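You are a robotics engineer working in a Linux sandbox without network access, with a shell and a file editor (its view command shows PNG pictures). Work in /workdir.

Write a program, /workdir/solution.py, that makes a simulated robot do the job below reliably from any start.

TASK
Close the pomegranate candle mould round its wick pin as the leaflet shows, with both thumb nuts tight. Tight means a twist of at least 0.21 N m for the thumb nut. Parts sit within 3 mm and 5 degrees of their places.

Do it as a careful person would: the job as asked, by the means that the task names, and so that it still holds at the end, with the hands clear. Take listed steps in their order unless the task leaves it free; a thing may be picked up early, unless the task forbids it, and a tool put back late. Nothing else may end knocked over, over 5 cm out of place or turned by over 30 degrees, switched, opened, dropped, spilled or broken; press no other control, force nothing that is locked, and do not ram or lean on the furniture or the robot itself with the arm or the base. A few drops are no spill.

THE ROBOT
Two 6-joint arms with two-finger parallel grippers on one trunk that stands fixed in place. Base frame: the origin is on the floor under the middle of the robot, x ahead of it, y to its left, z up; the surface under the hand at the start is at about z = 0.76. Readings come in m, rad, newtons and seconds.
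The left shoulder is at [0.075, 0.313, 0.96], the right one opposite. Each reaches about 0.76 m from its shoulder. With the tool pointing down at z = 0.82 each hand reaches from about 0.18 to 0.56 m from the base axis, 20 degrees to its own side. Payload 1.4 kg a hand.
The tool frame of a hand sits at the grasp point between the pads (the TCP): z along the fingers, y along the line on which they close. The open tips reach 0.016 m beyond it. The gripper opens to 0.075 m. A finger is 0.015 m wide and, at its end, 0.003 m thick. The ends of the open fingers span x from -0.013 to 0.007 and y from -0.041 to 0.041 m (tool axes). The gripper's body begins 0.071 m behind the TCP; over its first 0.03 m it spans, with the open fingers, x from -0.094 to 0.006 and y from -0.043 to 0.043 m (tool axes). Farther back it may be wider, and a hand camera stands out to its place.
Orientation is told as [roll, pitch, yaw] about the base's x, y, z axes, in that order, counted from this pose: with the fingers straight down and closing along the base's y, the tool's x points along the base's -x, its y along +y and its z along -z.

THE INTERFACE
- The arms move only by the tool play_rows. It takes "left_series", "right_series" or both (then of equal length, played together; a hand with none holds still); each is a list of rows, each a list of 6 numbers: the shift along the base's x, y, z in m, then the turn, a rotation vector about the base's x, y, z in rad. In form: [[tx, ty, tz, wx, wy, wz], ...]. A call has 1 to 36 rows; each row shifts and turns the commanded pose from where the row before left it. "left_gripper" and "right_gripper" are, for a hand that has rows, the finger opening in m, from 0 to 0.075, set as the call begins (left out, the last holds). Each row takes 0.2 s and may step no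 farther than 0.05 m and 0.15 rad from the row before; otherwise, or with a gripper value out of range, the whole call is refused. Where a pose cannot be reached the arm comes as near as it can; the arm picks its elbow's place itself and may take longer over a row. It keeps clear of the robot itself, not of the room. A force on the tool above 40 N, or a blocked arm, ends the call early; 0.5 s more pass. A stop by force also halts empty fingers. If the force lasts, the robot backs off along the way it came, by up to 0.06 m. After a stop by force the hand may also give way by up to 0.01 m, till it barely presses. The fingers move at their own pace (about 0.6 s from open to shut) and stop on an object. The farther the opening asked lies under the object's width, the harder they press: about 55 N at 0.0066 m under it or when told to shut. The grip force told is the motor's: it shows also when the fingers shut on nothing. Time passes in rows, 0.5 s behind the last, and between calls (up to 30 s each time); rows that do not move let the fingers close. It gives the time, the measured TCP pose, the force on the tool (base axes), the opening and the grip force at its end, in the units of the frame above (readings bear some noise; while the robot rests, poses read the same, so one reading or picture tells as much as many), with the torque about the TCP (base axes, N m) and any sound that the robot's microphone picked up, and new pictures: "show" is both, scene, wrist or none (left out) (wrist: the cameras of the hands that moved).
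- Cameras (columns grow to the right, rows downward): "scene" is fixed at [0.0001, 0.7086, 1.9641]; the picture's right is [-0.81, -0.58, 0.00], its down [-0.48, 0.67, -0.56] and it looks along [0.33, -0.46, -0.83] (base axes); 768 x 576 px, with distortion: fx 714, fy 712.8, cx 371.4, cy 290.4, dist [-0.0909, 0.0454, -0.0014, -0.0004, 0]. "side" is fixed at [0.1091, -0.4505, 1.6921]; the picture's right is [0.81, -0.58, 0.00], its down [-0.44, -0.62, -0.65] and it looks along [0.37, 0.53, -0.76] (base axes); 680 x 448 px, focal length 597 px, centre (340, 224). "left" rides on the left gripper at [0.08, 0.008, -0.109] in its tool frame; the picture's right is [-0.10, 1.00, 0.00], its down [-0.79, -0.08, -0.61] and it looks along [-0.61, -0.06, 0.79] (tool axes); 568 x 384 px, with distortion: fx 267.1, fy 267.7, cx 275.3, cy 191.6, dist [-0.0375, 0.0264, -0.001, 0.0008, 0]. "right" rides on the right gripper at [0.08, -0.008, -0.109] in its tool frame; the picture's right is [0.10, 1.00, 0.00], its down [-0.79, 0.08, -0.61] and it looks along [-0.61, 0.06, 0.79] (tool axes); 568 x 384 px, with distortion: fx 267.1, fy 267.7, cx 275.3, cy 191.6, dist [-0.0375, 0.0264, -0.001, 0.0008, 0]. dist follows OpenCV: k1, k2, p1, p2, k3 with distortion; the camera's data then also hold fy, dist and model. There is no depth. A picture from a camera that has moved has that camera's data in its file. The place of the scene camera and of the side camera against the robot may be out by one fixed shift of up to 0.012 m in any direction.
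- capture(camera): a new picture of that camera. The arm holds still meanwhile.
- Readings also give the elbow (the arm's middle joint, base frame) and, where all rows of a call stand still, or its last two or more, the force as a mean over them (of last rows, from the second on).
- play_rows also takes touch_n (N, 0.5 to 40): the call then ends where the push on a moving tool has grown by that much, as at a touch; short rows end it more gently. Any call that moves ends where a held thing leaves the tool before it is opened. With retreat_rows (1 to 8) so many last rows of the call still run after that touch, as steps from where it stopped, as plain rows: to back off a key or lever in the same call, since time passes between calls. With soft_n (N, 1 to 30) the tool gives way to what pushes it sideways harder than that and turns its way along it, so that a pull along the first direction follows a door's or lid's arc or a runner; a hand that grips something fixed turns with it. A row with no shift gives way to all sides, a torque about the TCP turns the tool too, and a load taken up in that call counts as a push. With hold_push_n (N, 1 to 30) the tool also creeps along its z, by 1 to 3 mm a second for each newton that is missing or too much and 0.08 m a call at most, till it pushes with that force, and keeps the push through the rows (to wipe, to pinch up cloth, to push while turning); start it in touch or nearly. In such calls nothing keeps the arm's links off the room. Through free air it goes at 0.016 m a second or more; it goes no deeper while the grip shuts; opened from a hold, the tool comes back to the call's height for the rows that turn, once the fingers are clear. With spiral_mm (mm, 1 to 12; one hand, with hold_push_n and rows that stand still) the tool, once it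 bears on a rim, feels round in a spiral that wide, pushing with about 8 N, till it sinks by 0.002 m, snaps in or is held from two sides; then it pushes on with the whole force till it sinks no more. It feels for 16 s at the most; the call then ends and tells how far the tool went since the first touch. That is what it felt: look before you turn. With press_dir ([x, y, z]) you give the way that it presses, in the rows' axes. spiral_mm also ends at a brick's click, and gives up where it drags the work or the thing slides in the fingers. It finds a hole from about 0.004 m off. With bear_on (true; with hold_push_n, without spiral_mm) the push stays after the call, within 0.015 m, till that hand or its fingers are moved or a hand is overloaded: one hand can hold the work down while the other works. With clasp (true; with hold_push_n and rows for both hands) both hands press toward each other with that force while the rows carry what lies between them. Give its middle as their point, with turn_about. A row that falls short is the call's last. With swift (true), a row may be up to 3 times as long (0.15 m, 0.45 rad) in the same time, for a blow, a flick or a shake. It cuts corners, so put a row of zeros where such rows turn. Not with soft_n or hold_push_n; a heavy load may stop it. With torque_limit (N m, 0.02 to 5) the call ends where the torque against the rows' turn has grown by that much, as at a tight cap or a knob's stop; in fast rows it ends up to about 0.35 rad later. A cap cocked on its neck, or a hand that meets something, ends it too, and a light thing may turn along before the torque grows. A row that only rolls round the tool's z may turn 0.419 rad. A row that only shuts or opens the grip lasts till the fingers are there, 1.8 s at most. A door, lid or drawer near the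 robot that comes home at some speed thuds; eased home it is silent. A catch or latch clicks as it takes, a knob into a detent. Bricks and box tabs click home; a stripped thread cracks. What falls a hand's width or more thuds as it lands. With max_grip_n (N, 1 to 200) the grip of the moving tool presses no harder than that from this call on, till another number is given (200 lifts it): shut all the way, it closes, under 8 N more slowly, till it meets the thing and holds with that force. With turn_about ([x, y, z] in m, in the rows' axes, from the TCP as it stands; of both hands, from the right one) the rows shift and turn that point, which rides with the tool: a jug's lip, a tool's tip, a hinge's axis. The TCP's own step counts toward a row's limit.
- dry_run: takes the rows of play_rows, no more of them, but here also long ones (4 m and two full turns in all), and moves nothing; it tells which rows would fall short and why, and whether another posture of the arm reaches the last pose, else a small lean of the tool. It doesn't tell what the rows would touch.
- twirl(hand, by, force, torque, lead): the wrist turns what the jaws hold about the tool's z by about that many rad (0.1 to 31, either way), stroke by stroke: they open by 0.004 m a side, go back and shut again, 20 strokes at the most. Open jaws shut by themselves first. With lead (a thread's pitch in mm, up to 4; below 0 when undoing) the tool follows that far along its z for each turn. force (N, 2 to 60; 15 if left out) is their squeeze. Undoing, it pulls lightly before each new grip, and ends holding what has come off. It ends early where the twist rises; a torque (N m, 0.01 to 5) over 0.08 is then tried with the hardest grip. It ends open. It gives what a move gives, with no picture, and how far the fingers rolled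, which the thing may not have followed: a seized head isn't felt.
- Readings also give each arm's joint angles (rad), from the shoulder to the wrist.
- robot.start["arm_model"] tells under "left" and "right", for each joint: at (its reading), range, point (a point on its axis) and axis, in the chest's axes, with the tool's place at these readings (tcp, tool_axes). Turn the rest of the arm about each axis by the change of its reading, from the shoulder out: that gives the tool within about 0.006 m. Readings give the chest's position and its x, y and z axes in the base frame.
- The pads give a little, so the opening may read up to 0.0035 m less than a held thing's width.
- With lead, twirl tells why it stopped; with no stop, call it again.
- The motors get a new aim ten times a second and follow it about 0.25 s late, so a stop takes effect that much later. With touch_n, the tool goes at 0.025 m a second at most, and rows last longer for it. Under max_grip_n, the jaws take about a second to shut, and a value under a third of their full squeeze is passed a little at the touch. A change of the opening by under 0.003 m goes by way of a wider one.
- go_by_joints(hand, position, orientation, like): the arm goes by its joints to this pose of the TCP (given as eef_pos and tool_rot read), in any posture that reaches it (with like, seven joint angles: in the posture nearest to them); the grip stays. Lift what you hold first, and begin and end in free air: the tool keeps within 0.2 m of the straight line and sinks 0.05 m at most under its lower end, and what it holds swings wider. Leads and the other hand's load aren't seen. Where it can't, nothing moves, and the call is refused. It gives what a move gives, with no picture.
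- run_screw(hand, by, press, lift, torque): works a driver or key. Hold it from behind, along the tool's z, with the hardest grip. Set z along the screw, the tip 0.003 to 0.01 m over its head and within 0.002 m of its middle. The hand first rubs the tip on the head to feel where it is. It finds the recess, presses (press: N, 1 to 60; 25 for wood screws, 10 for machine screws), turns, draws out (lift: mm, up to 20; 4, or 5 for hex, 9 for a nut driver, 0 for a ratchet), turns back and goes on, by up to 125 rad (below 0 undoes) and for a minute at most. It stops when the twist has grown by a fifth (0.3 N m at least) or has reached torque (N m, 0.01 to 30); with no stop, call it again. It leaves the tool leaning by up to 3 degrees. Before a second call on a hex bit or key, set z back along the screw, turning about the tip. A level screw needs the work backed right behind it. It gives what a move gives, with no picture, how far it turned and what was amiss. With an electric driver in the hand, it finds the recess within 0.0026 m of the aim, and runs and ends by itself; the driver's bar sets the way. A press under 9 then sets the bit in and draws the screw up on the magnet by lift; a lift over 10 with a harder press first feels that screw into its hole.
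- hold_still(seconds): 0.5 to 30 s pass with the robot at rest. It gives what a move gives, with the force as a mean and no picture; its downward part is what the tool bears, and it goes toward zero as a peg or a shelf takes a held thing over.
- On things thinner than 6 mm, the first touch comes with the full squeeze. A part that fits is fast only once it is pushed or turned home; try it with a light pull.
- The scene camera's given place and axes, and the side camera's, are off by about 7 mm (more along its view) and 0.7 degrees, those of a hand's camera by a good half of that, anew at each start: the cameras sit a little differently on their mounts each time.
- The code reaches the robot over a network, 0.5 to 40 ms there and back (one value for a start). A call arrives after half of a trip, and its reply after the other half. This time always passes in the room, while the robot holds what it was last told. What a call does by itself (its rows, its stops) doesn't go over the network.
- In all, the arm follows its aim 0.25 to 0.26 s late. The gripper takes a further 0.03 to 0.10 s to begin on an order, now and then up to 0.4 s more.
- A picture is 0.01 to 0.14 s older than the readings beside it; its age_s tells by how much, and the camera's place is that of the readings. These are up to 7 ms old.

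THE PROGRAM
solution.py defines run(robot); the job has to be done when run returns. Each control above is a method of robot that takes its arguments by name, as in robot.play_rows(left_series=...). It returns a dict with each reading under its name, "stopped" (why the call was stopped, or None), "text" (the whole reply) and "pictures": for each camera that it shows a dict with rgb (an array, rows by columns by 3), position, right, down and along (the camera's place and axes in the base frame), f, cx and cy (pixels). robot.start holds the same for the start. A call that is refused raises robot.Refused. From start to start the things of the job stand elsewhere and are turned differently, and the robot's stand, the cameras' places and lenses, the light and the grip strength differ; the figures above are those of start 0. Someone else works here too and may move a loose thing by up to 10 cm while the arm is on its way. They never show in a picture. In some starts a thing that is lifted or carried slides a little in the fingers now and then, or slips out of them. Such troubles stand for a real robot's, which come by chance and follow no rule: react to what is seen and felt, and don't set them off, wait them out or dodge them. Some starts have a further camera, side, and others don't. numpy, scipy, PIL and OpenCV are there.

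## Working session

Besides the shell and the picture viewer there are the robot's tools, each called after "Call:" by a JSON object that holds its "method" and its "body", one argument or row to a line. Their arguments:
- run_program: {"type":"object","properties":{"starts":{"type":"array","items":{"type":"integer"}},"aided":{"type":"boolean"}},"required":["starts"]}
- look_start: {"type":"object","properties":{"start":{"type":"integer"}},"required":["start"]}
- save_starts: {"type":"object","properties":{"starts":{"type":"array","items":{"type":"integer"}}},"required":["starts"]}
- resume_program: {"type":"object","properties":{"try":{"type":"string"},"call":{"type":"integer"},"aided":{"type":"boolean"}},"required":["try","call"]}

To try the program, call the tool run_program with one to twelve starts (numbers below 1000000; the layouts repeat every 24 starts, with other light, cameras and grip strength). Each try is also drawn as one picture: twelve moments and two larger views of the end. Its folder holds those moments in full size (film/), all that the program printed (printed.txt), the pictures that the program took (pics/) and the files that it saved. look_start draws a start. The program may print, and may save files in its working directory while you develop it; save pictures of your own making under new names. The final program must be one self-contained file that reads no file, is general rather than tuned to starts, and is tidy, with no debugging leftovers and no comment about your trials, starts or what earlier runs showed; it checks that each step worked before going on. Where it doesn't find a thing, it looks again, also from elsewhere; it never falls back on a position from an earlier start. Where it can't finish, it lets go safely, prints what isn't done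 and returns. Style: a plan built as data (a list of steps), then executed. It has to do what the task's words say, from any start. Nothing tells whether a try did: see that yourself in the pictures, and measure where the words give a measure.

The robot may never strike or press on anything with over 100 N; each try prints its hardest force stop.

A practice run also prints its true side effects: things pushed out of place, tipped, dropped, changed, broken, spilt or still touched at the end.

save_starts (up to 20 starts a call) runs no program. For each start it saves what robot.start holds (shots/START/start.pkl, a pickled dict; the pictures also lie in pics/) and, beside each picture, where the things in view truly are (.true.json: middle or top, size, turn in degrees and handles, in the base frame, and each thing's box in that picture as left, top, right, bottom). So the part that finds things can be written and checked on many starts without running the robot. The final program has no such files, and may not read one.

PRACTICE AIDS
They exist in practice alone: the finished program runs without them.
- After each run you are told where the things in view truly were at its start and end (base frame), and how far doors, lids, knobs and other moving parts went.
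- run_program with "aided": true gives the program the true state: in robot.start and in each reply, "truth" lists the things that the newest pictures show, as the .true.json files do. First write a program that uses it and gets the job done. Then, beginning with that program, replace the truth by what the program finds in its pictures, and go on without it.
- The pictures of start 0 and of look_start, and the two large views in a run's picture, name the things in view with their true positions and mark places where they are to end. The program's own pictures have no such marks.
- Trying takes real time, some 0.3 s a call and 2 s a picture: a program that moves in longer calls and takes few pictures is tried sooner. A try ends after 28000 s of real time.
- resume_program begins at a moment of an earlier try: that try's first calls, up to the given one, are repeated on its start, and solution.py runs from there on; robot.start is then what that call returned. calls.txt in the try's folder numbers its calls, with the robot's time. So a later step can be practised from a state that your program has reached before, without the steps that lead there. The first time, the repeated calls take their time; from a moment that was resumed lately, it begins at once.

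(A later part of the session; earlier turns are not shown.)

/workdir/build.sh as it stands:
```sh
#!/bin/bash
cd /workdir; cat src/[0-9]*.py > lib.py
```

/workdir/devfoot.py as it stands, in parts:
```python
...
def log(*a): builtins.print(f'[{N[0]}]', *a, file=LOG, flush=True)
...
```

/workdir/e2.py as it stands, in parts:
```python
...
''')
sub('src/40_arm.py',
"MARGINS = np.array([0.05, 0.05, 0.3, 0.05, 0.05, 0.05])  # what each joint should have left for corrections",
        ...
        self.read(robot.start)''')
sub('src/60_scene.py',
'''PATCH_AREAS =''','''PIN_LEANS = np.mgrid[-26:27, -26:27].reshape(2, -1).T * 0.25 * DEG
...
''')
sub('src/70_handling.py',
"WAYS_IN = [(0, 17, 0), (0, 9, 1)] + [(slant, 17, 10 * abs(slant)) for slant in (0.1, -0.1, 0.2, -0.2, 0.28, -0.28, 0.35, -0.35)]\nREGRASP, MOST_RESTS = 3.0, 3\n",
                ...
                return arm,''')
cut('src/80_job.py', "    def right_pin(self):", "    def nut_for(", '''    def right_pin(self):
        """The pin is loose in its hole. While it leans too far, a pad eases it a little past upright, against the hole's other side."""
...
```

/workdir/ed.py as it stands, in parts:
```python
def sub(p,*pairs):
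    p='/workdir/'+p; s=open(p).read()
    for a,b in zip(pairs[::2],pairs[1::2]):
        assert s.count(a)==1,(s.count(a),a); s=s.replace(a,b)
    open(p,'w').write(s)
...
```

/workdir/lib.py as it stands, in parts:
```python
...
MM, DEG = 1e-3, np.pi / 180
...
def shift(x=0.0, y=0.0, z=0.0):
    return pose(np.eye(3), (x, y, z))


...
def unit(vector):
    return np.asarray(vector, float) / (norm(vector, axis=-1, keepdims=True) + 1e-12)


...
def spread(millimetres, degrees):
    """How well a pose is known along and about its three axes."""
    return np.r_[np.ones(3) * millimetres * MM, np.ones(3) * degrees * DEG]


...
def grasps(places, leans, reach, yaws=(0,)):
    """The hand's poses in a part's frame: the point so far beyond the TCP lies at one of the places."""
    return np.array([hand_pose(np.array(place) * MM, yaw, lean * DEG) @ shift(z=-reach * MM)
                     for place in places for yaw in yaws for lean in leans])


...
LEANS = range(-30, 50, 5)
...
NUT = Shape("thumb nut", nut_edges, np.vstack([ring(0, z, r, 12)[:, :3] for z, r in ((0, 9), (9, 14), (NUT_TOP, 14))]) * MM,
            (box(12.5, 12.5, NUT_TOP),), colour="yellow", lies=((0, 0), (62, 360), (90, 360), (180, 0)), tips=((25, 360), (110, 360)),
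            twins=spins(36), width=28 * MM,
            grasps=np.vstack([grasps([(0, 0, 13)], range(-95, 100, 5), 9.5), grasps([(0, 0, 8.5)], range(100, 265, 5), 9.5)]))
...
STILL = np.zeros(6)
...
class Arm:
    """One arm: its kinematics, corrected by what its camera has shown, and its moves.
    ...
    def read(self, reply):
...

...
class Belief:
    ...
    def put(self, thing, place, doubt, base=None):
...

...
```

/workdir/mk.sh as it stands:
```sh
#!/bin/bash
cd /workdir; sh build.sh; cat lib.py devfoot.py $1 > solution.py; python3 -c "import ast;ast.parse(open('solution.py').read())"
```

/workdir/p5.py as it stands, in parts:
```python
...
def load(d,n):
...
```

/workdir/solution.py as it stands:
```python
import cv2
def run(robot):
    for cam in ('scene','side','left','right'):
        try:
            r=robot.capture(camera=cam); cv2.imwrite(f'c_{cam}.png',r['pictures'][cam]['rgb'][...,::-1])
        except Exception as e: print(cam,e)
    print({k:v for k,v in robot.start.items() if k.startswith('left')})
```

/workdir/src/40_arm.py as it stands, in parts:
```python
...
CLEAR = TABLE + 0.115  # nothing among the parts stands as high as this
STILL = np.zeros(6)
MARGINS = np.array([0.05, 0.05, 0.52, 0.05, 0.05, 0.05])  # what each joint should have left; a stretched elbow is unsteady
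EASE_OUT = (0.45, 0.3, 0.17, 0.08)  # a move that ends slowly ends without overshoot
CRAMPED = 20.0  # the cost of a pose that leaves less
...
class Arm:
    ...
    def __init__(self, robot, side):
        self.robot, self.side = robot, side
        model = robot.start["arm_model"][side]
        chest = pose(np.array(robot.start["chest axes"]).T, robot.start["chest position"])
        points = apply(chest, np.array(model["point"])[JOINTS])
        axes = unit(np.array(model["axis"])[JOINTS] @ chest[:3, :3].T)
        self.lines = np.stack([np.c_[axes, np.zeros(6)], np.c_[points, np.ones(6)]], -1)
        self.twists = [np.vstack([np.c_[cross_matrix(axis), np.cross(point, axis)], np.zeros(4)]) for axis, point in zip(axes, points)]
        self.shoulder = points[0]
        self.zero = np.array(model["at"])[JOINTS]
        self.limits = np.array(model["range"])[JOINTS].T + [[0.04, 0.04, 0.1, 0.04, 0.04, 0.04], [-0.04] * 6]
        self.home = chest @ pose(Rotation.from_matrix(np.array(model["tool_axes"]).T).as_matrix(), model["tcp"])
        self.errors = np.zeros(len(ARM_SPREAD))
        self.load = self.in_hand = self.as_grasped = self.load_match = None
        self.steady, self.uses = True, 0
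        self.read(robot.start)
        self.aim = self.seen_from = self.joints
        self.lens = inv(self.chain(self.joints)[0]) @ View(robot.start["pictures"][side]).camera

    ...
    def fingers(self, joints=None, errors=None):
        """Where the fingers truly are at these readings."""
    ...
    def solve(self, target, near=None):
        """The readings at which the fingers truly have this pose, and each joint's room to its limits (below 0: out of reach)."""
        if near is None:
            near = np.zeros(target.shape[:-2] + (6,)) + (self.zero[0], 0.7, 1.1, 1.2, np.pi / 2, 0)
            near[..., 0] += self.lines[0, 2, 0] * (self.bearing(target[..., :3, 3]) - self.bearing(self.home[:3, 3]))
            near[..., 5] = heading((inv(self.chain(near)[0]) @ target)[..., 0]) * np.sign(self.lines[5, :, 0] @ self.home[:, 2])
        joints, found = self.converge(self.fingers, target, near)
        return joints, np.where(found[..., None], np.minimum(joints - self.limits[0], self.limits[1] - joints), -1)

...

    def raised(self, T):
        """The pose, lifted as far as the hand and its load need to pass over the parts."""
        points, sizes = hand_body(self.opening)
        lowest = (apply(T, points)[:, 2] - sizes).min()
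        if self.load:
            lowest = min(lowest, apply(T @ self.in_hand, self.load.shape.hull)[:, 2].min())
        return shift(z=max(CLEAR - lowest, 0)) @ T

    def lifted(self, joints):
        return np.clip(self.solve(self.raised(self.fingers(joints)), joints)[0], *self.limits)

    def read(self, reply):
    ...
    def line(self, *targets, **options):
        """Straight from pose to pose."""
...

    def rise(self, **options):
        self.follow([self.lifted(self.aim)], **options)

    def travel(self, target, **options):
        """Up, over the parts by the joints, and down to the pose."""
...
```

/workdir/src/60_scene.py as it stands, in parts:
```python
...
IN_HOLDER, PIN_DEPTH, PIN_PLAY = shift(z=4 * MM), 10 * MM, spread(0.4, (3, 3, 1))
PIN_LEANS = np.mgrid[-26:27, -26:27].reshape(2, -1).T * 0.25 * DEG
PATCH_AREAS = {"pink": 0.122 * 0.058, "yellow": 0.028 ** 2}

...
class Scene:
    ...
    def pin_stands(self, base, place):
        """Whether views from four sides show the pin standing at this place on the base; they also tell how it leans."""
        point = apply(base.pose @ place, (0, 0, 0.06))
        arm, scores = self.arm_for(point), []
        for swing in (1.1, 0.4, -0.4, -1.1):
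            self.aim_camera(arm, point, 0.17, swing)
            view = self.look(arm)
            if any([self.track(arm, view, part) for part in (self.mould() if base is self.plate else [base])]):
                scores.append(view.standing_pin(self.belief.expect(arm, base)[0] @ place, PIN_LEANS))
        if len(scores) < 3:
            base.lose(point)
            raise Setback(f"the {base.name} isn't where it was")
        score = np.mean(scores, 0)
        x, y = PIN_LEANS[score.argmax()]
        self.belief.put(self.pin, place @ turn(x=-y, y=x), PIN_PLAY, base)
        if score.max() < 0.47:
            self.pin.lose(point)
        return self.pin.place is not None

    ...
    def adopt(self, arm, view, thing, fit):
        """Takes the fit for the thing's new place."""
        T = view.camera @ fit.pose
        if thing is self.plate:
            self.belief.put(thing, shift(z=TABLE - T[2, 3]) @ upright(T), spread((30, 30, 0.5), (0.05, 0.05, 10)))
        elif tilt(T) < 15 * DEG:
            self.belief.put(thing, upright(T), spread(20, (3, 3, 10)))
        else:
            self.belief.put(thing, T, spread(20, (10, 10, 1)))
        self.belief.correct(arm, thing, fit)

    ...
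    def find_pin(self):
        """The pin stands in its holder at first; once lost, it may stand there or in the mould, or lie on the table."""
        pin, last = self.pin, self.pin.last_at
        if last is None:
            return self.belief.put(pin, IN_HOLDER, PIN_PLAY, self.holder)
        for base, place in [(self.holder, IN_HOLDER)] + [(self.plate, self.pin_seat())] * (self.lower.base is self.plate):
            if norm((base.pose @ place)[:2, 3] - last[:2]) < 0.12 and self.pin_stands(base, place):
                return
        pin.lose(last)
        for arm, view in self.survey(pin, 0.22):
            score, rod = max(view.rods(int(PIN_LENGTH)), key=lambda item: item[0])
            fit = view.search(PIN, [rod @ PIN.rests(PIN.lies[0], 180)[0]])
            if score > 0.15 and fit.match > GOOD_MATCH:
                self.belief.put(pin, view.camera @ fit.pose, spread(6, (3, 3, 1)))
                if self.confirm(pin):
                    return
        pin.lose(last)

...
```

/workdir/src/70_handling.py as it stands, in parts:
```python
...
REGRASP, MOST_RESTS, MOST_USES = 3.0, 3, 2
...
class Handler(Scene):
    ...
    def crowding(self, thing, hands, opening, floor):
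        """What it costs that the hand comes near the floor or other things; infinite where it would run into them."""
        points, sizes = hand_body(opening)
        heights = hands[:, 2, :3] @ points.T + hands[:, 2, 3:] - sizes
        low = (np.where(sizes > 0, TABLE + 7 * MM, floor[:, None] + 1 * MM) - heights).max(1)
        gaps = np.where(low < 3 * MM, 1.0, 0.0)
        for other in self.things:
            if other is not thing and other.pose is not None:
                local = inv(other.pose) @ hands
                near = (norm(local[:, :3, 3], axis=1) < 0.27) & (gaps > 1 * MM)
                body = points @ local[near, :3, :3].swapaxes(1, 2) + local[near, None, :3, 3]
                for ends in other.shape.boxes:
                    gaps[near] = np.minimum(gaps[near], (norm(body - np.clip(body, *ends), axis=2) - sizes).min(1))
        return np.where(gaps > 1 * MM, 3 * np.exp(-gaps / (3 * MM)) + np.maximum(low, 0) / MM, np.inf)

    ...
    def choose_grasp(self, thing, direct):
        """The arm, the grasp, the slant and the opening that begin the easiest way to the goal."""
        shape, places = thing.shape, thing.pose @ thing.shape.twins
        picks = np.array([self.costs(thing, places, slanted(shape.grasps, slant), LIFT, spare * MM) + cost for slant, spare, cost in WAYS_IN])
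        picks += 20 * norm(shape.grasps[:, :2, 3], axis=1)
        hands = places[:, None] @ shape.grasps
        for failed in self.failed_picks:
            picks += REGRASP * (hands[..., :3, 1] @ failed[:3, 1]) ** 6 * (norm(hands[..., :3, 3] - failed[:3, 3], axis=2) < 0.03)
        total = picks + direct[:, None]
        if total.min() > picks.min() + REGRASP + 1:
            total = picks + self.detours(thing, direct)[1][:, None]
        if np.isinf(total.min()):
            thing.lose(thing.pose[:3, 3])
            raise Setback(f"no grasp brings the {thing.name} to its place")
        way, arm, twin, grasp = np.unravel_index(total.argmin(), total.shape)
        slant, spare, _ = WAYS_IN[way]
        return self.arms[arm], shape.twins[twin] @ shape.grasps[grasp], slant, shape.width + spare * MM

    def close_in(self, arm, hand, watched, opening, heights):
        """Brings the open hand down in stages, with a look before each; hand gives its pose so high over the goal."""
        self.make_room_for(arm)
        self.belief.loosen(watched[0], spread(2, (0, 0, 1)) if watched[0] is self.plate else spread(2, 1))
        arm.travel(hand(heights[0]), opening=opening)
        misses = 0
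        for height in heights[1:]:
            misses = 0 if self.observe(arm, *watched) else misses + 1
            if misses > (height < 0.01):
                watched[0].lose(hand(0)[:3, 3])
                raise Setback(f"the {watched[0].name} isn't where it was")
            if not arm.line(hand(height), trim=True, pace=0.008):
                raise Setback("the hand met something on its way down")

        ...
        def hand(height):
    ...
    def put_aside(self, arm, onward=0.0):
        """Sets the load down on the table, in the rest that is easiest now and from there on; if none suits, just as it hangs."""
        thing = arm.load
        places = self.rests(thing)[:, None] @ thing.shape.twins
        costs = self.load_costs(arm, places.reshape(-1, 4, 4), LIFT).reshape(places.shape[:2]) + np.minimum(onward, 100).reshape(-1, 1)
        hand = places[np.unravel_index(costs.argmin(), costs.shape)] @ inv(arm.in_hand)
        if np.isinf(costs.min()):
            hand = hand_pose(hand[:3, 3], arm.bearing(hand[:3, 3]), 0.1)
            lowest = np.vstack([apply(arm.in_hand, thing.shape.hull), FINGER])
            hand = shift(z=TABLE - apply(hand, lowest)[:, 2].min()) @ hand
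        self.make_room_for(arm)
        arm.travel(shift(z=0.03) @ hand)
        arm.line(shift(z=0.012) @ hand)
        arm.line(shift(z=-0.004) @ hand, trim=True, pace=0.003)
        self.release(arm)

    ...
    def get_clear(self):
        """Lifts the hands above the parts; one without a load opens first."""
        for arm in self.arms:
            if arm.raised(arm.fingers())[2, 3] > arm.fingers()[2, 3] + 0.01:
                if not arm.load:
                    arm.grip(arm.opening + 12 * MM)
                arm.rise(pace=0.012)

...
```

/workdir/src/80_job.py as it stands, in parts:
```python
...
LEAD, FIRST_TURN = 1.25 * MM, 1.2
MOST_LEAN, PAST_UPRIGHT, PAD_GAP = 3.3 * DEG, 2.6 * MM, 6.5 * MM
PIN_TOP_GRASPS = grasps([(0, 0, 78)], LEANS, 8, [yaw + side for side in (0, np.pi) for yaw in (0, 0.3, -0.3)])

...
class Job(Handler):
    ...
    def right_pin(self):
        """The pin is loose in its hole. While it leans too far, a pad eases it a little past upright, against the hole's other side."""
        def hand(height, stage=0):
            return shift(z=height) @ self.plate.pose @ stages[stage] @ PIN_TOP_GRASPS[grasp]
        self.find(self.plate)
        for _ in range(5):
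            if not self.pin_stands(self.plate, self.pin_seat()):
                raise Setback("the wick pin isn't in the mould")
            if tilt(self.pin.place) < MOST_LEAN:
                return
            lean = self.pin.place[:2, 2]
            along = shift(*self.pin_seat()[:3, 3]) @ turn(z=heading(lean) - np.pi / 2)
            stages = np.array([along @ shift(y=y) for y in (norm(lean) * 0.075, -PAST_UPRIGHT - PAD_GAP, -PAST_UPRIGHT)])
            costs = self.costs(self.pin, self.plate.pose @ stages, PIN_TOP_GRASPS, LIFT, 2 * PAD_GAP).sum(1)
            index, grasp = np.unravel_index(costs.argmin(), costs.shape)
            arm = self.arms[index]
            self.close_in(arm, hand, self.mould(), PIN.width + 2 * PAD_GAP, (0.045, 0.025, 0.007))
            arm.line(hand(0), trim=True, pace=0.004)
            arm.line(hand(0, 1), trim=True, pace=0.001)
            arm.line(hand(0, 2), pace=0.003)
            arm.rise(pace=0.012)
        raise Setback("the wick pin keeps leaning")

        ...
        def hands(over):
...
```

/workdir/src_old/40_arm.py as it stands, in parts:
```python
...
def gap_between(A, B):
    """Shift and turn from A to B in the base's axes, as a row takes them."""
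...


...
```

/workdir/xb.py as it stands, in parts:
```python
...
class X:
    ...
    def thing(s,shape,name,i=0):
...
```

```bash
cd /workdir; rm -rf src_v4; cp -r src src_v4; cat > /tmp/e.py <<'E'
from ed import *
sub('src/40_arm.py',
'''MARGINS = np.array([0.05, 0.05, 0.52, 0.05, 0.05, 0.05])  # what each joint should have left; a stretched elbow is unsteady
''','''MARGINS = np.array([0.05, 0.05, 0.52] + [0.05] * 9)  # what the joints should have left, downward and upward; a stretched elbow is unsteady
MOST_BEND = 2.35  # of the elbow; beyond it the hand meets the arm's own base
''',
'''        self.home = chest''','''        self.limits[1, 2] = MOST_BEND
        self.home = chest''',
'''np.minimum(joints - self.limits[0], self.limits[1] - joints), -1)''','''np.concatenate([joints - self.limits[0], self.limits[1] - joints], -1), -1)''',
'''        return np.clip(self.solve(self.raised(self.fingers(joints)), joints)[0], *self.limits)
''','''        """The readings that hold the hand over the parts: straight above as far as the joints allow, and the rest by the shoulder."""
        joints = np.clip(self.solve(self.raised(self.fingers(joints)), joints)[0], *self.limits)
        while self.lacks(self.fingers(joints)) > 2 * MM and joints[1] > self.limits[0, 1]:
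            joints[1] -= 0.005
        return joints
''',
'''    def raised(self, T):
        """The pose, lifted as far as the hand and its load need to pass over the parts."""
''','''    def lacks(self, T):
        """How much higher than at this pose the hand and its load must be to pass over the parts."""
''',
'''        return shift(z=max(CLEAR - lowest, 0)) @ T
''','''        return max(CLEAR - lowest, 0)

    def raised(self, T):
        return shift(z=self.lacks(T)) @ T
''',
'''    def rise(self, **options):''','''    def lower(self, target, **options):
        """Down to the pose; tells whether the hand got there without coming to rest on something."""
        return self.line(target, **options) and self.fingers()[2, 3] < target[2, 3] + 6 * MM

    def rise(self, **options):''')
sub('src/60_scene.py',
'spread(20, (3, 3, 10))','spread(20, (3, 3, 1 if thing.shape is NUT else 10))',
'score.max() < 0.47','score.max() < PIN_SHOWS',
'PATCH_AREAS = ','PIN_SHOWS = 0.32\nPATCH_AREAS = ',
'''            return self.belief.put(pin, IN_HOLDER, PIN_PLAY, self.holder)
''','''            self.belief.put(pin, IN_HOLDER, PIN_PLAY, self.holder)
            return
''')
sub('src/70_handling.py',
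'''LIFT = ''','''BODY_FRONT, BODY_TOP = 0.18, 0.87  # of the robot's own base, with room to spare
LIFT = ''',
'''        heights = hands[:, 2, :3] @ points.T + hands[:, 2, 3:] - sizes
''','''        aheads, heights = (hands[:, axis, :3] @ points.T + hands[:, axis, 3:] - sizes for axis in (0, 2))
''',
'''gaps = np.where(low < 3 * MM, 1.0, 0.0)''','''gaps = np.where(low < 3 * MM, np.maximum(aheads - BODY_FRONT, heights - BODY_TOP).min(1).clip(0), 0.0)''',
'''            picks += REGRASP * (hands[..., :3, 1] @ failed[:3, 1]) ** 6 * (norm(hands[..., :3, 3] - failed[:3, 3], axis=2) < 0.03)
''','''            gaps = gap_between(failed, hands)
            picks += 2 * REGRASP * np.exp(-(norm(gaps[..., :3], axis=2) / 0.03) ** 2 - (norm(gaps[..., 3:], axis=2) / 0.5) ** 2)
''',
'''misses > (height < 0.01):''','''misses > (height < 0.01 and len(watched) > 1):''',
'''if not arm.line(hand(height), trim=True, pace=0.008):''','''if not arm.lower(hand(height), trim=True, pace=0.008):''',
'''        arm.travel(shift(z=0.03) @ hand)
        arm.line(shift(z=0.012) @ hand)
        arm.line(shift(z=-0.004) @ hand, trim=True, pace=0.003)
''','''        arm.travel(shift(z=0.04) @ hand)
        for height in np.arange(0.024, -0.012, -0.005):
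            if not arm.lower(shift(z=height) @ hand, pace=0.005):
                break
''',
'''arm.raised(arm.fingers())[2, 3] > arm.fingers()[2, 3] + 0.01''','''arm.lacks(arm.fingers()) > 0.01''')
sub('src/80_job.py',
'MOST_LEAN, PAST_UPRIGHT, PAD_GAP = 3.3 * DEG, 2.6 * MM, 6.5 * MM','MOST_LEAN, PAST_UPRIGHT, PAD_GAP = 3.7 * DEG, 1.2 * DEG, 6.5 * MM',
'grasps([(0, 0, 78)], LEANS, 8, [yaw + side for side in (0, np.pi) for yaw in (0, 0.3, -0.3)])',
'grasps([(0, 0, 78)], LEANS, 8, [yaw + side for side in (0, np.pi) for yaw in (0, 0.3, -0.3)]) @ shift(x=2 * MM)',
'''        for _ in range(5):
''','''        beyond, back = 3 * MM, None
        for _ in range(6):
''',
'''            along = shift''','''            if back is not None:
                beyond = np.clip(beyond + 0.04 * (PAST_UPRIGHT - lean @ back), 1 * MM, 6 * MM)
            back = -unit(lean)
            along = shift''',
'''-PAST_UPRIGHT - PAD_GAP, -PAST_UPRIGHT)])''','''-beyond - PAD_GAP, -beyond)])''',
'''2 * PAD_GAP).sum(1)
''','''2 * PAD_GAP).sum(1)
            costs += 8 * abs(PIN_TOP_GRASPS[:, 0, 1])
''')
E
PYTHONPATH=. python3 /tmp/e.py; sh mk.sh; time python3 off.py
```

```text
0 low l15 e54 c0.1 | wic l15 e52 c0.5 | upp r45 e109 c0.8 | thu r20 e68 c1.0 | thu r30 e51 c1.3 | l15/15 | l15/5 pin0.5
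1 low l10 e97 c0.1 | wic l15 e59 c0.5 | upp r0 e76 cinf | thu r30 e46 c1.1 | thu r30 e60 c1.2 | l15/0 | l15/20 pin0.5
2 low l15 e113 c0.3 | wic l15 e64 c0.5 | upp r35 e124 c0.8 | thu r30 e48 c1.1 | thu r30 e80 c1.3 | r15/35 | l15/10 pin0.8
3 low l10 e105 c0.2 | wic l20 e55 c0.6 | upp l30 e55 c0.3 | thu r20 e63 c0.8 | thu r35 e90 c1.3 | l15/15 | l15/5 pin0.5
4 low l10s-18 e46 c0.2 | wic l20 e57 c0.6 | upp r30 e45 cinf | thu r15 e70 c0.7 | thu r30 e85 c1.2 | l15/15 | l15/10 pin0.6
5 low l10 e52 c0.1 | wic l20 e55 c0.6 | upp r40 e42 c0.5 | thu r15 e64 c0.7 | thu r35 e50 c1.3 | l15/0 | l15/10 pin0.4
6 low l15 e77 c0.2 | wic l10 e56 c0.5 | upp r5 e63 cinf | thu r30 e45 c1.1 | thu r40 e45 c1.4 | r15/10 | l15/5 pin0.6
7 low l30 e53 c0.4 | wic l20 e54 c0.6 | upp r15 e107 c0.2 | thu r0 e58 c0.5 | thu r25 e44 c1.0 | r15/5 | l15/15 pin0.7
8 low l25 e107 c0.3 | wic l20 e79 c0.7 | upp r5 e79 c0.3 | thu r20 e50 c0.8 | thu r10 e53 c0.6 | r15/10 | r15/10 pin0.5
9 low l15 e115 c0.2 | wic l15 e56 c0.5 | upp l35 e51 c0.4 | thu r20 e59 c0.8 | thu r30 e71 c1.1 | r15/20 | l15/5 pin0.6
10 low l20 e103 c0.4 | wic l20 e57 c0.6 | upp r15 e117 c0.3 | thu r15 e58 c0.7 | thu r20 e47 c0.9 | r15/10 | l15/15 pin0.7
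11 low l25 e122 c0.4 | wic l30 e66 c0.7 | upp r0 e100 c0.1 | thu r0 e62 c0.4 | thu r0 e65 c0.5 | r15/5 | r15/5 pin0.4
12 low l20 e100 c0.4 | wic l15 e73 c0.6 | upp r20 e52 cinf | thu r0 e58 c0.4 | thu r15 e65 c0.8 | r15/5 | l15/15 pin0.5
13 low l5 e112 c0.1 | wic l20 e56 c0.6 | upp r5 e102 cinf | thu r20 e45 c0.9 | thu r35 e58 c1.4 | l15/10 | l15/0 pin0.4
14 low r15 e49 c0.2 | wic l30 e83 c0.7 | upp r5 e94 c0.2 | thu r15 e45 c0.7 | thu r35 e54 c1.3 | r15/5 | r15/10 pin0.5
15 low l20 e101 c0.3 | wic l25 e50 c0.7 | upp r15 e87 c0.2 | thu r15 e57 c0.7 | thu r40 e47 c1.4 | r15/5 | l15/10 pin0.6
16 low l5 e81 c0.3 | wic l15 e49 c0.5 | upp r20 e114 c0.3 | thu r35 e53 c1.3 | thu r25 e81 c1.2 | r15/10 | l15/10 pin0.6
17 low l15 e95 c0.3 | wic l10 e56 c0.5 | upp r20 e93 c0.3 | thu r15 e48 c0.7 | thu r35 e53 c1.3 | r15/10 | l15/10 pin0.6
18 low l5 e104 c0.1 | wic l10 e53 c0.4 | upp l20 e45 c0.2 | thu r30 e52 c1.1 | thu r40 e59 c1.4 | l15/10 | l15/0 pin0.4
19 low l15 e103 c0.2 | wic l25 e54 c0.7 | upp r25 e90 c0.4 | thu r15 e82 c0.7 | thu r25 e69 c1.0 | r15/15 | l15/10 pin0.7
20 low l30 e58 c0.8 | wic l25 e63 c0.7 | upp r5 e105 c0.1 | thu r30 e52 c1.1 | thu r20 e42 c0.8 | r15/0 | r15/10 pin0.4
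21 low l5 e88 c0.1 | wic l25 e58 c0.7 | upp r40 e121 c0.6 | thu r25 e85 c1.0 | thu l40s-7 e41 c1.5 | l15/10 | l15/5 pin0.4
22 low l30 e119 c0.4 | wic l30 e87 c0.9 | upp r0 e76 c0.1 | thu r35 e41 c1.3 | thu r20 e47 c0.8 | r15/5 | r15/5 pin0.4
23 low l0 e102 c0.1 | wic l15 e50 c0.5 | upp r5 e69 cinf | thu l35 e45 c1.3 | thu r45 e74 c2.3 | l15/5 | l15/0 pin0.3
real	2m49.173s
user	3m32.511s
sys	0m3.363s
```

```bash
cd /workdir; cat > xdrop.py <<'E'

# ---- dev: let go of one part on the way, to practise finding it again
DROP = dict(name='wick pin', until='stand the wick pin', calls=(2, 3, 3, 3, 4))
_play = Arm.play; _D = dict(n=0, done=False, rng=None)
def play(self, rows, opening=None, **k):
    if _D['rng'] is None:
        _D['rng'] = np.random.default_rng(int(self.robot.start['pictures']['left']['rgb'].sum()) + DROP.get('seed', 0)); _D['k'] = _D['rng'].choice(DROP['calls'])
    if self.load and self.load.name == DROP['name'] and not _D['done'] and len(rows) > 4:
        _D['n'] += 1
        if _D['n'] == _D['k']:
            _D['done'] = True; n = _D['rng'].integers(2, len(rows) - 2); log('   DROP call', _D['k'], 'row', n, 'of', len(rows))
            _play(self, rows[:n], opening, **k)
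            self.read(self.robot.play_rows(**{self.side + '_series': [list(rows[n]), [0] * 6, [0] * 6], self.side + '_gripper': min(self.opening + .012, .075)}))
            self.read(self.robot.play_rows(**{self.side + '_series': [[0] * 6], self.side + '_gripper': 0}))
            self.aim = self.joints
            return _play(self, [STILL])
    return _play(self, rows, opening, **k)
Arm.play = play
_mp = make_plan
def make_plan(job):
    p = _mp(job); return p[:1 + [i for i, s in enumerate(p) if s.what.startswith(DROP['until'])][0]]
E
sh mk.sh xdrop.py
```

```text
(no output)
```

Call:
{"method": "run_program", "body": {
  "starts": [4,28,1,2,7,8,13,14],
  "aided": true
}}

```text
start 4: the program ran to its end; ended at 373 s after 233 calls; force stops 0; side effects: none; picture: runs/029_start4/film.png
truly, at the start (base frame, m): mould clamp plate middle [0.451, 0.046, 0.803], turned -101.0 degrees; lower mould half middle [0.633, 0.243, 0.786], turned -86.0 degrees; wick pin middle [0.569, 0.276, 0.815], turned -91.0 degrees; upper mould half middle [0.641, -0.263, 0.784], turned -8.0 degrees; thumb nut middle [0.536, -0.359, 0.769], turned 51.0 degrees; thumb nut middle [0.517, -0.13, 0.778], turned -111.0 degrees; sponge middle [0.225, -0.63, 0.776]; craft stick middle [0.47, 0.485, 0.761], turned -92.0 degrees; craft stick middle [0.483, 0.474, 0.761], turned -92.0 degrees; craft stick middle [0.497, 0.491, 0.761], turned -90.0 degrees; craft stick middle [0.512, 0.469, 0.761], turned -88.0 degrees; craft stick middle [0.537, 0.497, 0.761], turned -81.0 degrees; candle snuffer middle [0.257, -0.77, 0.775], turned 174.0 degrees; trivet middle [0.45, -0.71, 0.769], turned -85.0 degrees; lower mould board middle [0.508, 0.276, 0.775], turned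 -91.0 degrees; craft stick middle [0.582, 0.465, 0.761], turned -66.0 degrees
truly, at the end (base frame, m): mould clamp plate middle [0.448, 0.045, 0.803], turned -103.0 degrees; lower mould half middle [0.448, 0.045, 0.791], turned 78.0 degrees; wick pin middle [0.446, 0.044, 0.818], turned -83.0 degrees; upper mould half middle [0.641, -0.263, 0.784], turned -8.0 degrees; thumb nut middle [0.536, -0.359, 0.769], turned 51.0 degrees; thumb nut middle [0.517, -0.13, 0.778], turned -111.0 degrees; craft stick middle [0.47, 0.485, 0.761], turned -92.0 degrees; sponge middle [0.225, -0.63, 0.776]; craft stick middle [0.483, 0.474, 0.761], turned -92.0 degrees; craft stick middle [0.497, 0.491, 0.761], turned -90.0 degrees; craft stick middle [0.512, 0.469, 0.761], turned -88.0 degrees; craft stick middle [0.537, 0.497, 0.761], turned -81.0 degrees; lower mould board middle [0.508, 0.276, 0.775], turned -91.0 degrees; upper mould board middle [0.516, -0.223, 0.764], turned -90.0 degrees; craft stick middle [0.582, 0.465, 0.761], turned -66.0 degrees; steel wax pitcher middle [0.613, -0.526, 0.808], turned 60.0 degrees
truly, parts that move: left hot plate heat dial turns from 210 (shut) to 0 (open) degrees: 210 at the start, 210 to 210 on the way, 210 at the end; kitchen scale tare button slides from 0 (shut) to 2 (open) mm: -0 at the start, -0 to -0 on the way, -0 at the end
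   put aside lower mould half
To put the lower half over the studs: the lower mould half isn't where it was.
To stand the wick pin in the lower half: the wick pin slipped out of the fingers.
The mould is closed and both thumb nuts are tight.
19:12:36 calls 233 pics 56 real 341s (moves 259, pics 40)

start 28: the program ran to its end; ended at 374 s after 217 calls; force stops 0; side effects: none; picture: runs/029_start28/film.png
truly, at the start (base frame, m): mould clamp plate middle [0.451, 0.046, 0.803], turned -101.0 degrees; lower mould half middle [0.633, 0.243, 0.786], turned -86.0 degrees; wick pin middle [0.569, 0.276, 0.815], turned -91.0 degrees; upper mould half middle [0.641, -0.263, 0.784], turned -8.0 degrees; thumb nut middle [0.536, -0.359, 0.769], turned 51.0 degrees; thumb nut middle [0.517, -0.13, 0.778], turned -111.0 degrees; craft stick middle [0.47, 0.485, 0.761], turned -92.0 degrees; upper mould board middle [0.516, -0.223, 0.764], turned -90.0 degrees; craft stick middle [0.483, 0.474, 0.761], turned -92.0 degrees; craft stick middle [0.497, 0.491, 0.761], turned -90.0 degrees; craft stick middle [0.512, 0.469, 0.761], turned -88.0 degrees; craft stick middle [0.537, 0.497, 0.761], turned -81.0 degrees; lower mould board middle [0.508, 0.276, 0.775], turned -91.0 degrees; craft stick middle [0.582, 0.465, 0.761], turned -66.0 degrees; kitchen scale middle [0.25, 0.83, 0.769], turned -90.0 degrees
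truly, at the end (base frame, m): mould clamp plate middle [0.318, -0.006, 0.803], turned -148.0 degrees; lower mould half middle [0.317, -0.006, 0.791], turned -148.0 degrees; wick pin middle [0.317, -0.005, 0.818], turned -154.0 degrees; upper mould half middle [0.641, -0.263, 0.784], turned -8.0 degrees; thumb nut middle [0.536, -0.359, 0.769], turned 51.0 degrees; thumb nut middle [0.517, -0.13, 0.778], turned -111.0 degrees; sponge middle [0.225, -0.63, 0.776]; craft stick middle [0.47, 0.485, 0.761], turned -92.0 degrees; craft stick middle [0.483, 0.474, 0.761], turned -92.0 degrees; craft stick middle [0.497, 0.491, 0.761], turned -90.0 degrees; craft stick middle [0.512, 0.469, 0.761], turned -88.0 degrees; craft stick middle [0.537, 0.497, 0.761], turned -81.0 degrees; lower mould board middle [0.509, 0.276, 0.775], turned -91.0 degrees; upper mould board middle [0.516, -0.223, 0.764], turned -90.0 degrees; craft stick middle [0.582, 0.465, 0.761], turned -66.0 degrees; steel wax pitcher middle [0.613, -0.526, 0.808], turned 60.0 degrees
truly, parts that move: left hot plate heat dial turns from 210 (shut) to 0 (open) degrees: 210 at the start, 210 to 210 on the way, 210 at the end; kitchen scale tare button slides from 0 (shut) to 2 (open) mm: -0 at the start, -0 to -0 on the way, -0 at the end
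   put aside lower mould half
To put the lower half over the studs: the mould isn't where it was.
To stand the wick pin in the lower half: the wick pin slipped out of the fingers.
The mould is closed and both thumb nuts are tight.
19:13:15 calls 217 pics 55 real 350s (moves 267, pics 40)

start 1: the program ran to its end; ended at 247 s after 152 calls; force stops 0; side effects: none; picture: runs/029_start1/film.png
truly, at the start (base frame, m): mould clamp plate middle [0.447, 0.057, 0.803], turned 179.0 degrees; lower mould half middle [0.437, 0.326, 0.786], turned 20.0 degrees; wick pin middle [0.543, 0.264, 0.816], turned -98.0 degrees; upper mould half middle [0.435, -0.146, 0.784], turned 59.0 degrees; thumb nut middle [0.649, -0.332, 0.769], turned -65.0 degrees; thumb nut middle [0.617, -0.204, 0.778], turned 155.0 degrees; sponge middle [0.225, -0.63, 0.776]; craft stick middle [0.47, 0.485, 0.761], turned -92.0 degrees; craft stick middle [0.483, 0.474, 0.761], turned -92.0 degrees; craft stick middle [0.497, 0.491, 0.761], turned -90.0 degrees; craft stick middle [0.512, 0.469, 0.761], turned -88.0 degrees; craft stick middle [0.537, 0.497, 0.761], turned -81.0 degrees; lower mould board middle [0.483, 0.272, 0.775], turned -98.0 degrees; candle snuffer middle [0.257, -0.77, 0.775], turned 174.0 degrees; trivet middle [0.45, -0.71, 0.769], turned -85.0 degrees; kitchen scale tare button middle [0.164, 0.775, 0.779], slid to -0.0 (shut 0.0, open 0.002)
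truly, at the end (base frame, m): mould clamp plate middle [0.447, 0.057, 0.803], turned 179.0 degrees; lower mould half middle [0.447, 0.057, 0.791], turned 0.0 degrees; wick pin middle [0.582, 0.172, 0.77], turned -99.0 degrees; upper mould half middle [0.435, -0.146, 0.784], turned 59.0 degrees; thumb nut middle [0.649, -0.332, 0.769], turned -65.0 degrees; thumb nut middle [0.617, -0.204, 0.778], turned 155.0 degrees; sponge middle [0.225, -0.63, 0.776]; craft stick middle [0.47, 0.485, 0.761], turned -92.0 degrees; craft stick middle [0.483, 0.474, 0.761], turned -92.0 degrees; craft stick middle [0.497, 0.491, 0.761], turned -90.0 degrees; craft stick middle [0.512, 0.469, 0.761], turned -88.0 degrees; lower mould board middle [0.483, 0.272, 0.775], turned -98.0 degrees; craft stick middle [0.537, 0.497, 0.761], turned -81.0 degrees; upper mould board middle [0.51, -0.24, 0.764], turned -90.0 degrees; craft stick middle [0.582, 0.465, 0.761], turned -66.0 degrees; trivet middle [0.45, -0.71, 0.769], turned -85.0 degrees
truly, parts that move: kitchen scale tare button slides from 0 (shut) to 2 (open) mm: -0 at the start, -0 to -0 on the way, -0 at the end; left hot plate heat dial turns from 210 (shut) to 0 (open) degrees: 210 at the start, 210 to 210 on the way, 210 at the end
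To stand the wick pin in the lower half: the wick pin slipped out of the fingers.
To stand the wick pin in the lower half: the left hand can't reach there.
To stand the wick pin in the lower half: no grasp brings the wick pin to its place.
To stand the wick pin in the lower half: the left hand can't reach there.
To stand the wick pin in the lower half: no grasp brings the wick pin to its place.
To stand the wick pin in the lower half: the left hand can't reach there.
Not done: stand the wick pin in the lower half.
19:11:28 calls 152 pics 42 real 241s (moves 167, pics 30)

start 2: the program ran to its end; ended at 315 s after 198 calls; force stops 0; side effects: none; picture: runs/029_start2/film.png
truly, at the start (base frame, m): mould clamp plate middle [0.474, 0.041, 0.803], turned -82.0 degrees; lower mould half middle [0.381, 0.225, 0.786], turned 105.0 degrees; wick pin middle [0.533, 0.277, 0.816], turned -92.0 degrees; upper mould half middle [0.422, -0.22, 0.784], turned -155.0 degrees; thumb nut middle [0.644, -0.329, 0.778], turned -91.0 degrees; thumb nut middle [0.546, -0.103, 0.769], turned -114.0 degrees; lower mould board middle [0.472, 0.278, 0.775], turned -92.0 degrees; upper mould board middle [0.534, -0.267, 0.764], turned -91.0 degrees
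truly, at the end (base frame, m): mould clamp plate middle [0.474, 0.041, 0.803], turned -82.0 degrees; lower mould half middle [0.474, 0.041, 0.791], turned 98.0 degrees; wick pin middle [0.474, 0.039, 0.818], turned -138.0 degrees; upper mould half middle [0.422, -0.22, 0.784], turned -155.0 degrees; thumb nut middle [0.644, -0.329, 0.778], turned -91.0 degrees; thumb nut middle [0.546, -0.103, 0.769], turned -114.0 degrees; craft stick middle [0.47, 0.485, 0.761], turned -92.0 degrees; sponge middle [0.225, -0.63, 0.776]; craft stick middle [0.483, 0.474, 0.761], turned -92.0 degrees; craft stick middle [0.497, 0.491, 0.761], turned -90.0 degrees; lower mould board middle [0.472, 0.278, 0.775], turned -92.0 degrees; craft stick middle [0.512, 0.469, 0.761], turned -88.0 degrees; craft stick middle [0.537, 0.497, 0.761], turned -81.0 degrees; upper mould board middle [0.534, -0.267, 0.764], turned -91.0 degrees; craft stick middle [0.582, 0.465, 0.761], turned -66.0 degrees; steel wax pitcher middle [0.613, -0.526, 0.808], turned 60.0 degrees
truly, parts that move: kitchen scale tare button slides from 0 (shut) to 2 (open) mm: -0 at the start, -0 to -0 on the way, -0 at the end; left hot plate heat dial turns from 210 (shut) to 0 (open) degrees: 210 at the start, 210 to 210 on the way, 210 at the end
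To stand the wick pin in the lower half: the wick pin slipped out of the fingers.
The mould is closed and both thumb nuts are tight.
19:12:04 calls 198 pics 54 real 277s (moves 205, pics 35)

start 7: the program ran to its end; ended at 302 s after 185 calls; force stops 0; side effects: none; picture: runs/029_start7/film.png
truly, at the start (base frame, m): mould clamp plate middle [0.447, -0.019, 0.803], turned -98.0 degrees; lower mould half middle [0.609, 0.299, 0.786], turned -130.0 degrees; wick pin middle [0.568, 0.216, 0.816], turned -91.0 degrees; upper mould half middle [0.401, -0.182, 0.783], turned 152.0 degrees; thumb nut middle [0.54, -0.362, 0.778], turned 62.0 degrees; thumb nut middle [0.593, -0.1, 0.769], turned 159.0 degrees; craft stick middle [0.47, 0.435, 0.761], turned -92.0 degrees; craft stick middle [0.482, 0.424, 0.761], turned -91.0 degrees; sponge middle [0.225, -0.68, 0.776]; craft stick middle [0.497, 0.441, 0.761], turned -90.0 degrees; craft stick middle [0.512, 0.419, 0.761], turned -88.0 degrees; craft stick middle [0.537, 0.447, 0.761], turned -81.0 degrees; craft stick middle [0.582, 0.415, 0.761], turned -66.0 degrees; lower mould board middle [0.507, 0.216, 0.775], turned -91.0 degrees; kitchen scale middle [0.25, 0.78, 0.769], turned -90.0 degrees; candle snuffer middle [0.258, -0.82, 0.775], turned 174.0 degrees
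truly, at the end (base frame, m): mould clamp plate middle [0.447, -0.019, 0.803], turned -98.0 degrees; lower mould half middle [0.447, -0.019, 0.791], turned 81.0 degrees; wick pin middle [0.636, 0.217, 0.77], turned -96.0 degrees; upper mould half middle [0.401, -0.182, 0.783], turned 152.0 degrees; thumb nut middle [0.54, -0.362, 0.778], turned 62.0 degrees; thumb nut middle [0.593, -0.1, 0.769], turned 159.0 degrees; craft stick middle [0.47, 0.435, 0.761], turned -92.0 degrees; craft stick middle [0.482, 0.424, 0.761], turned -91.0 degrees; craft stick middle [0.497, 0.441, 0.761], turned -90.0 degrees; craft stick middle [0.512, 0.419, 0.761], turned -88.0 degrees; sponge middle [0.225, -0.68, 0.776]; craft stick middle [0.537, 0.447, 0.761], turned -81.0 degrees; upper mould board middle [0.526, -0.271, 0.764], turned -91.0 degrees; craft stick middle [0.582, 0.415, 0.761], turned -66.0 degrees; lower mould board middle [0.508, 0.217, 0.775], turned -90.0 degrees; steel wax pitcher middle [0.613, -0.576, 0.808], turned 60.0 degrees
truly, parts that move: kitchen scale tare button slides from 0 (shut) to 2 (open) mm: -0 at the start, -0 to -0 on the way, -0 at the end; left hot plate heat dial turns from 210 (shut) to 0 (open) degrees: 210 at the start, 210 to 210 on the way, 210 at the end
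To stand the wick pin in the lower half: the wick pin slipped out of the fingers.
To stand the wick pin in the lower half: the fingers missed the wick pin.
To stand the wick pin in the lower half: the left hand can't reach there.
To stand the wick pin in the lower half: no grasp brings the wick pin to its place.
To stand the wick pin in the lower half: the left hand can't reach there.
To stand the wick pin in the lower half: the left hand can't reach there.
Not done: stand the wick pin in the lower half.
19:11:33 calls 185 pics 50 real 276s (moves 202, pics 36)

start 8: the program ran to its end; ended at 224 s after 143 calls; force stops 0; side effects: none; picture: runs/029_start8/film.png
truly, at the start (base frame, m): mould clamp plate middle [0.455, -0.052, 0.803], turned -64.0 degrees; lower mould half middle [0.465, 0.238, 0.786], turned 0.0 degrees; wick pin middle [0.508, 0.191, 0.816], turned -85.0 degrees; upper mould half middle [0.458, -0.435, 0.784], turned -138.0 degrees; thumb nut middle [0.574, -0.137, 0.769], turned -56.0 degrees; thumb nut middle [0.539, -0.202, 0.769], turned 101.0 degrees; lower mould board middle [0.448, 0.185, 0.775], turned -85.0 degrees; sponge middle [0.225, -0.73, 0.776]; upper mould board middle [0.519, -0.362, 0.764], turned -86.0 degrees; steel wax pitcher middle [0.613, -0.626, 0.808], turned 60.0 degrees; craft stick middle [0.483, 0.374, 0.761], turned -92.0 degrees; craft stick middle [0.47, 0.385, 0.761], turned -92.0 degrees
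truly, at the end (base frame, m): mould clamp plate middle [0.455, -0.052, 0.803], turned -64.0 degrees; lower mould half middle [0.455, -0.053, 0.791], turned -64.0 degrees; wick pin middle [0.512, 0.005, 0.761], turned -119.0 degrees; upper mould half middle [0.458, -0.435, 0.784], turned -138.0 degrees; thumb nut middle [0.574, -0.137, 0.769], turned -56.0 degrees; thumb nut middle [0.539, -0.202, 0.769], turned 101.0 degrees; craft stick middle [0.47, 0.385, 0.761], turned -92.0 degrees; craft stick middle [0.483, 0.374, 0.761], turned -92.0 degrees; craft stick middle [0.497, 0.391, 0.761], turned -90.0 degrees; upper mould board middle [0.519, -0.362, 0.764], turned -86.0 degrees; craft stick middle [0.512, 0.369, 0.761], turned -88.0 degrees; craft stick middle [0.537, 0.397, 0.761], turned -81.0 degrees; lower mould board middle [0.448, 0.185, 0.775], turned -85.0 degrees; kitchen scale middle [0.25, 0.73, 0.769], turned -90.0 degrees; sponge middle [0.225, -0.73, 0.776]; craft stick middle [0.582, 0.365, 0.761], turned -66.0 degrees
truly, parts that move: kitchen scale tare button slides from 0 (shut) to 2 (open) mm: -0 at the start, -0 to -0 on the way, -0 at the end; left hot plate heat dial turns from 210 (shut) to 0 (open) degrees: 210 at the start, 210 to 210 on the way, 210 at the end
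To stand the wick pin in the lower half: the wick pin slipped out of the fingers.
To stand the wick pin in the lower half: the left hand can't reach there.
To stand the wick pin in the lower half: no grasp brings the wick pin to its place.
To stand the wick pin in the lower half: the left hand can't reach there.
To stand the wick pin in the lower half: the left hand can't reach there.
To stand the wick pin in the lower half: the left hand can't reach there.
Not done: stand the wick pin in the lower half.
19:10:40 calls 143 pics 39 real 225s (moves 164, pics 29)

start 13: the program ran to its end; ended at 343 s after 219 calls; force stops 0; side effects: none; picture: runs/029_start13/film.png
truly, at the start (base frame, m): mould clamp plate middle [0.436, 0.099, 0.803], turned -87.0 degrees; lower mould half middle [0.372, 0.348, 0.785], turned 125.0 degrees; wick pin middle [0.571, 0.306, 0.816], turned -91.0 degrees; upper mould half middle [0.421, -0.183, 0.784], turned 90.0 degrees; thumb nut middle [0.604, -0.258, 0.769], turned -42.0 degrees; thumb nut middle [0.638, -0.175, 0.778], turned 65.0 degrees; sponge middle [0.225, -0.53, 0.776]; candle snuffer middle [0.258, -0.67, 0.775], turned 174.0 degrees; trivet middle [0.45, -0.61, 0.769], turned -85.0 degrees; lower mould board middle [0.51, 0.306, 0.775], turned -91.0 degrees; steel wax pitcher middle [0.613, -0.426, 0.808], turned 60.0 degrees; upper mould board middle [0.514, -0.121, 0.764], turned -85.0 degrees; steel wax pitcher middle [0.599, -0.637, 0.808], turned 30.0 degrees
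truly, at the end (base frame, m): mould clamp plate middle [0.436, 0.099, 0.803], turned -87.0 degrees; lower mould half middle [0.437, 0.099, 0.791], turned 93.0 degrees; wick pin middle [0.437, 0.101, 0.818], turned -168.0 degrees; upper mould half middle [0.421, -0.183, 0.784], turned 90.0 degrees; thumb nut middle [0.604, -0.258, 0.769], turned -42.0 degrees; thumb nut middle [0.638, -0.175, 0.778], turned 65.0 degrees; sponge middle [0.225, -0.53, 0.776]; trivet middle [0.45, -0.61, 0.769], turned -85.0 degrees; craft stick middle [0.47, 0.585, 0.761], turned -92.0 degrees; candle snuffer middle [0.258, -0.67, 0.775], turned 174.0 degrees; craft stick middle [0.482, 0.574, 0.761], turned -91.0 degrees; lower mould board middle [0.51, 0.306, 0.775], turned -91.0 degrees; craft stick middle [0.512, 0.569, 0.761], turned -88.0 degrees; craft stick middle [0.497, 0.591, 0.761], turned -90.0 degrees; steel wax pitcher middle [0.613, -0.426, 0.808], turned 60.0 degrees; craft stick middle [0.537, 0.597, 0.761], turned -81.0 degrees
truly, parts that move: left hot plate heat dial turns from 210 (shut) to 0 (open) degrees: 210 at the start, 210 to 210 on the way, 210 at the end; right hot plate heat dial turns from 210 (shut) to 0 (open) degrees: 210 at the start, 210 to 210 on the way, 210 at the end
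To stand the wick pin in the lower half: the wick pin slipped out of the fingers.
The mould is closed and both thumb nuts are tight.
19:12:10 calls 219 pics 59 real 315s (moves 232, pics 40)

start 14: the program ran to its end; ended at 342 s after 204 calls; force stops 0; side effects: none; picture: runs/029_start14/film.png
truly, at the start (base frame, m): mould clamp plate middle [0.459, -0.086, 0.803], turned -82.0 degrees; lower mould half middle [0.384, 0.091, 0.786], turned -97.0 degrees; wick pin middle [0.535, 0.156, 0.816], turned -99.0 degrees; upper mould half middle [0.417, -0.424, 0.784], turned -135.0 degrees; thumb nut middle [0.564, -0.432, 0.778], turned 12.0 degrees; thumb nut middle [0.643, -0.435, 0.778], turned -139.0 degrees; craft stick middle [0.47, 0.385, 0.761], turned -92.0 degrees; craft stick middle [0.483, 0.374, 0.761], turned -92.0 degrees; craft stick middle [0.497, 0.391, 0.761], turned -90.0 degrees; sponge middle [0.225, -0.73, 0.776]; craft stick middle [0.512, 0.369, 0.761], turned -88.0 degrees; craft stick middle [0.537, 0.397, 0.761], turned -81.0 degrees; craft stick middle [0.582, 0.365, 0.761], turned -66.0 degrees; lower mould board middle [0.474, 0.165, 0.775], turned -99.0 degrees; upper mould board middle [0.509, -0.381, 0.764], turned -85.0 degrees; kitchen scale middle [0.25, 0.73, 0.769], turned -90.0 degrees
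truly, at the end (base frame, m): mould clamp plate middle [0.459, -0.086, 0.803], turned -82.0 degrees; lower mould half middle [0.46, -0.086, 0.791], turned -82.0 degrees; wick pin middle [0.46, -0.086, 0.818], turned -171.0 degrees; upper mould half middle [0.417, -0.424, 0.784], turned -135.0 degrees; thumb nut middle [0.564, -0.432, 0.778], turned 12.0 degrees; thumb nut middle [0.643, -0.435, 0.778], turned -139.0 degrees; craft stick middle [0.47, 0.385, 0.761], turned -92.0 degrees; craft stick middle [0.483, 0.374, 0.761], turned -92.0 degrees; craft stick middle [0.497, 0.391, 0.761], turned -90.0 degrees; upper mould board middle [0.509, -0.381, 0.764], turned -85.0 degrees; craft stick middle [0.512, 0.369, 0.761], turned -88.0 degrees; craft stick middle [0.537, 0.397, 0.761], turned -81.0 degrees; craft stick middle [0.582, 0.365, 0.761], turned -66.0 degrees; sponge middle [0.225, -0.73, 0.776]; kitchen scale middle [0.25, 0.73, 0.769], turned -90.0 degrees; lower mould board middle [0.474, 0.165, 0.775], turned -99.0 degrees
truly, parts that move: left hot plate heat dial turns from 210 (shut) to 0 (open) degrees: 210 at the start, 210 to 210 on the way, 210 at the end; kitchen scale tare button slides from 0 (shut) to 2 (open) mm: -0 at the start, -0 to -0 on the way, -0 at the end
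To stand the wick pin in the lower half: the wick pin slipped out of the fingers.
The mould is closed and both thumb nuts are tight.
19:12:22 calls 204 pics 55 real 294s (moves 213, pics 39)
```

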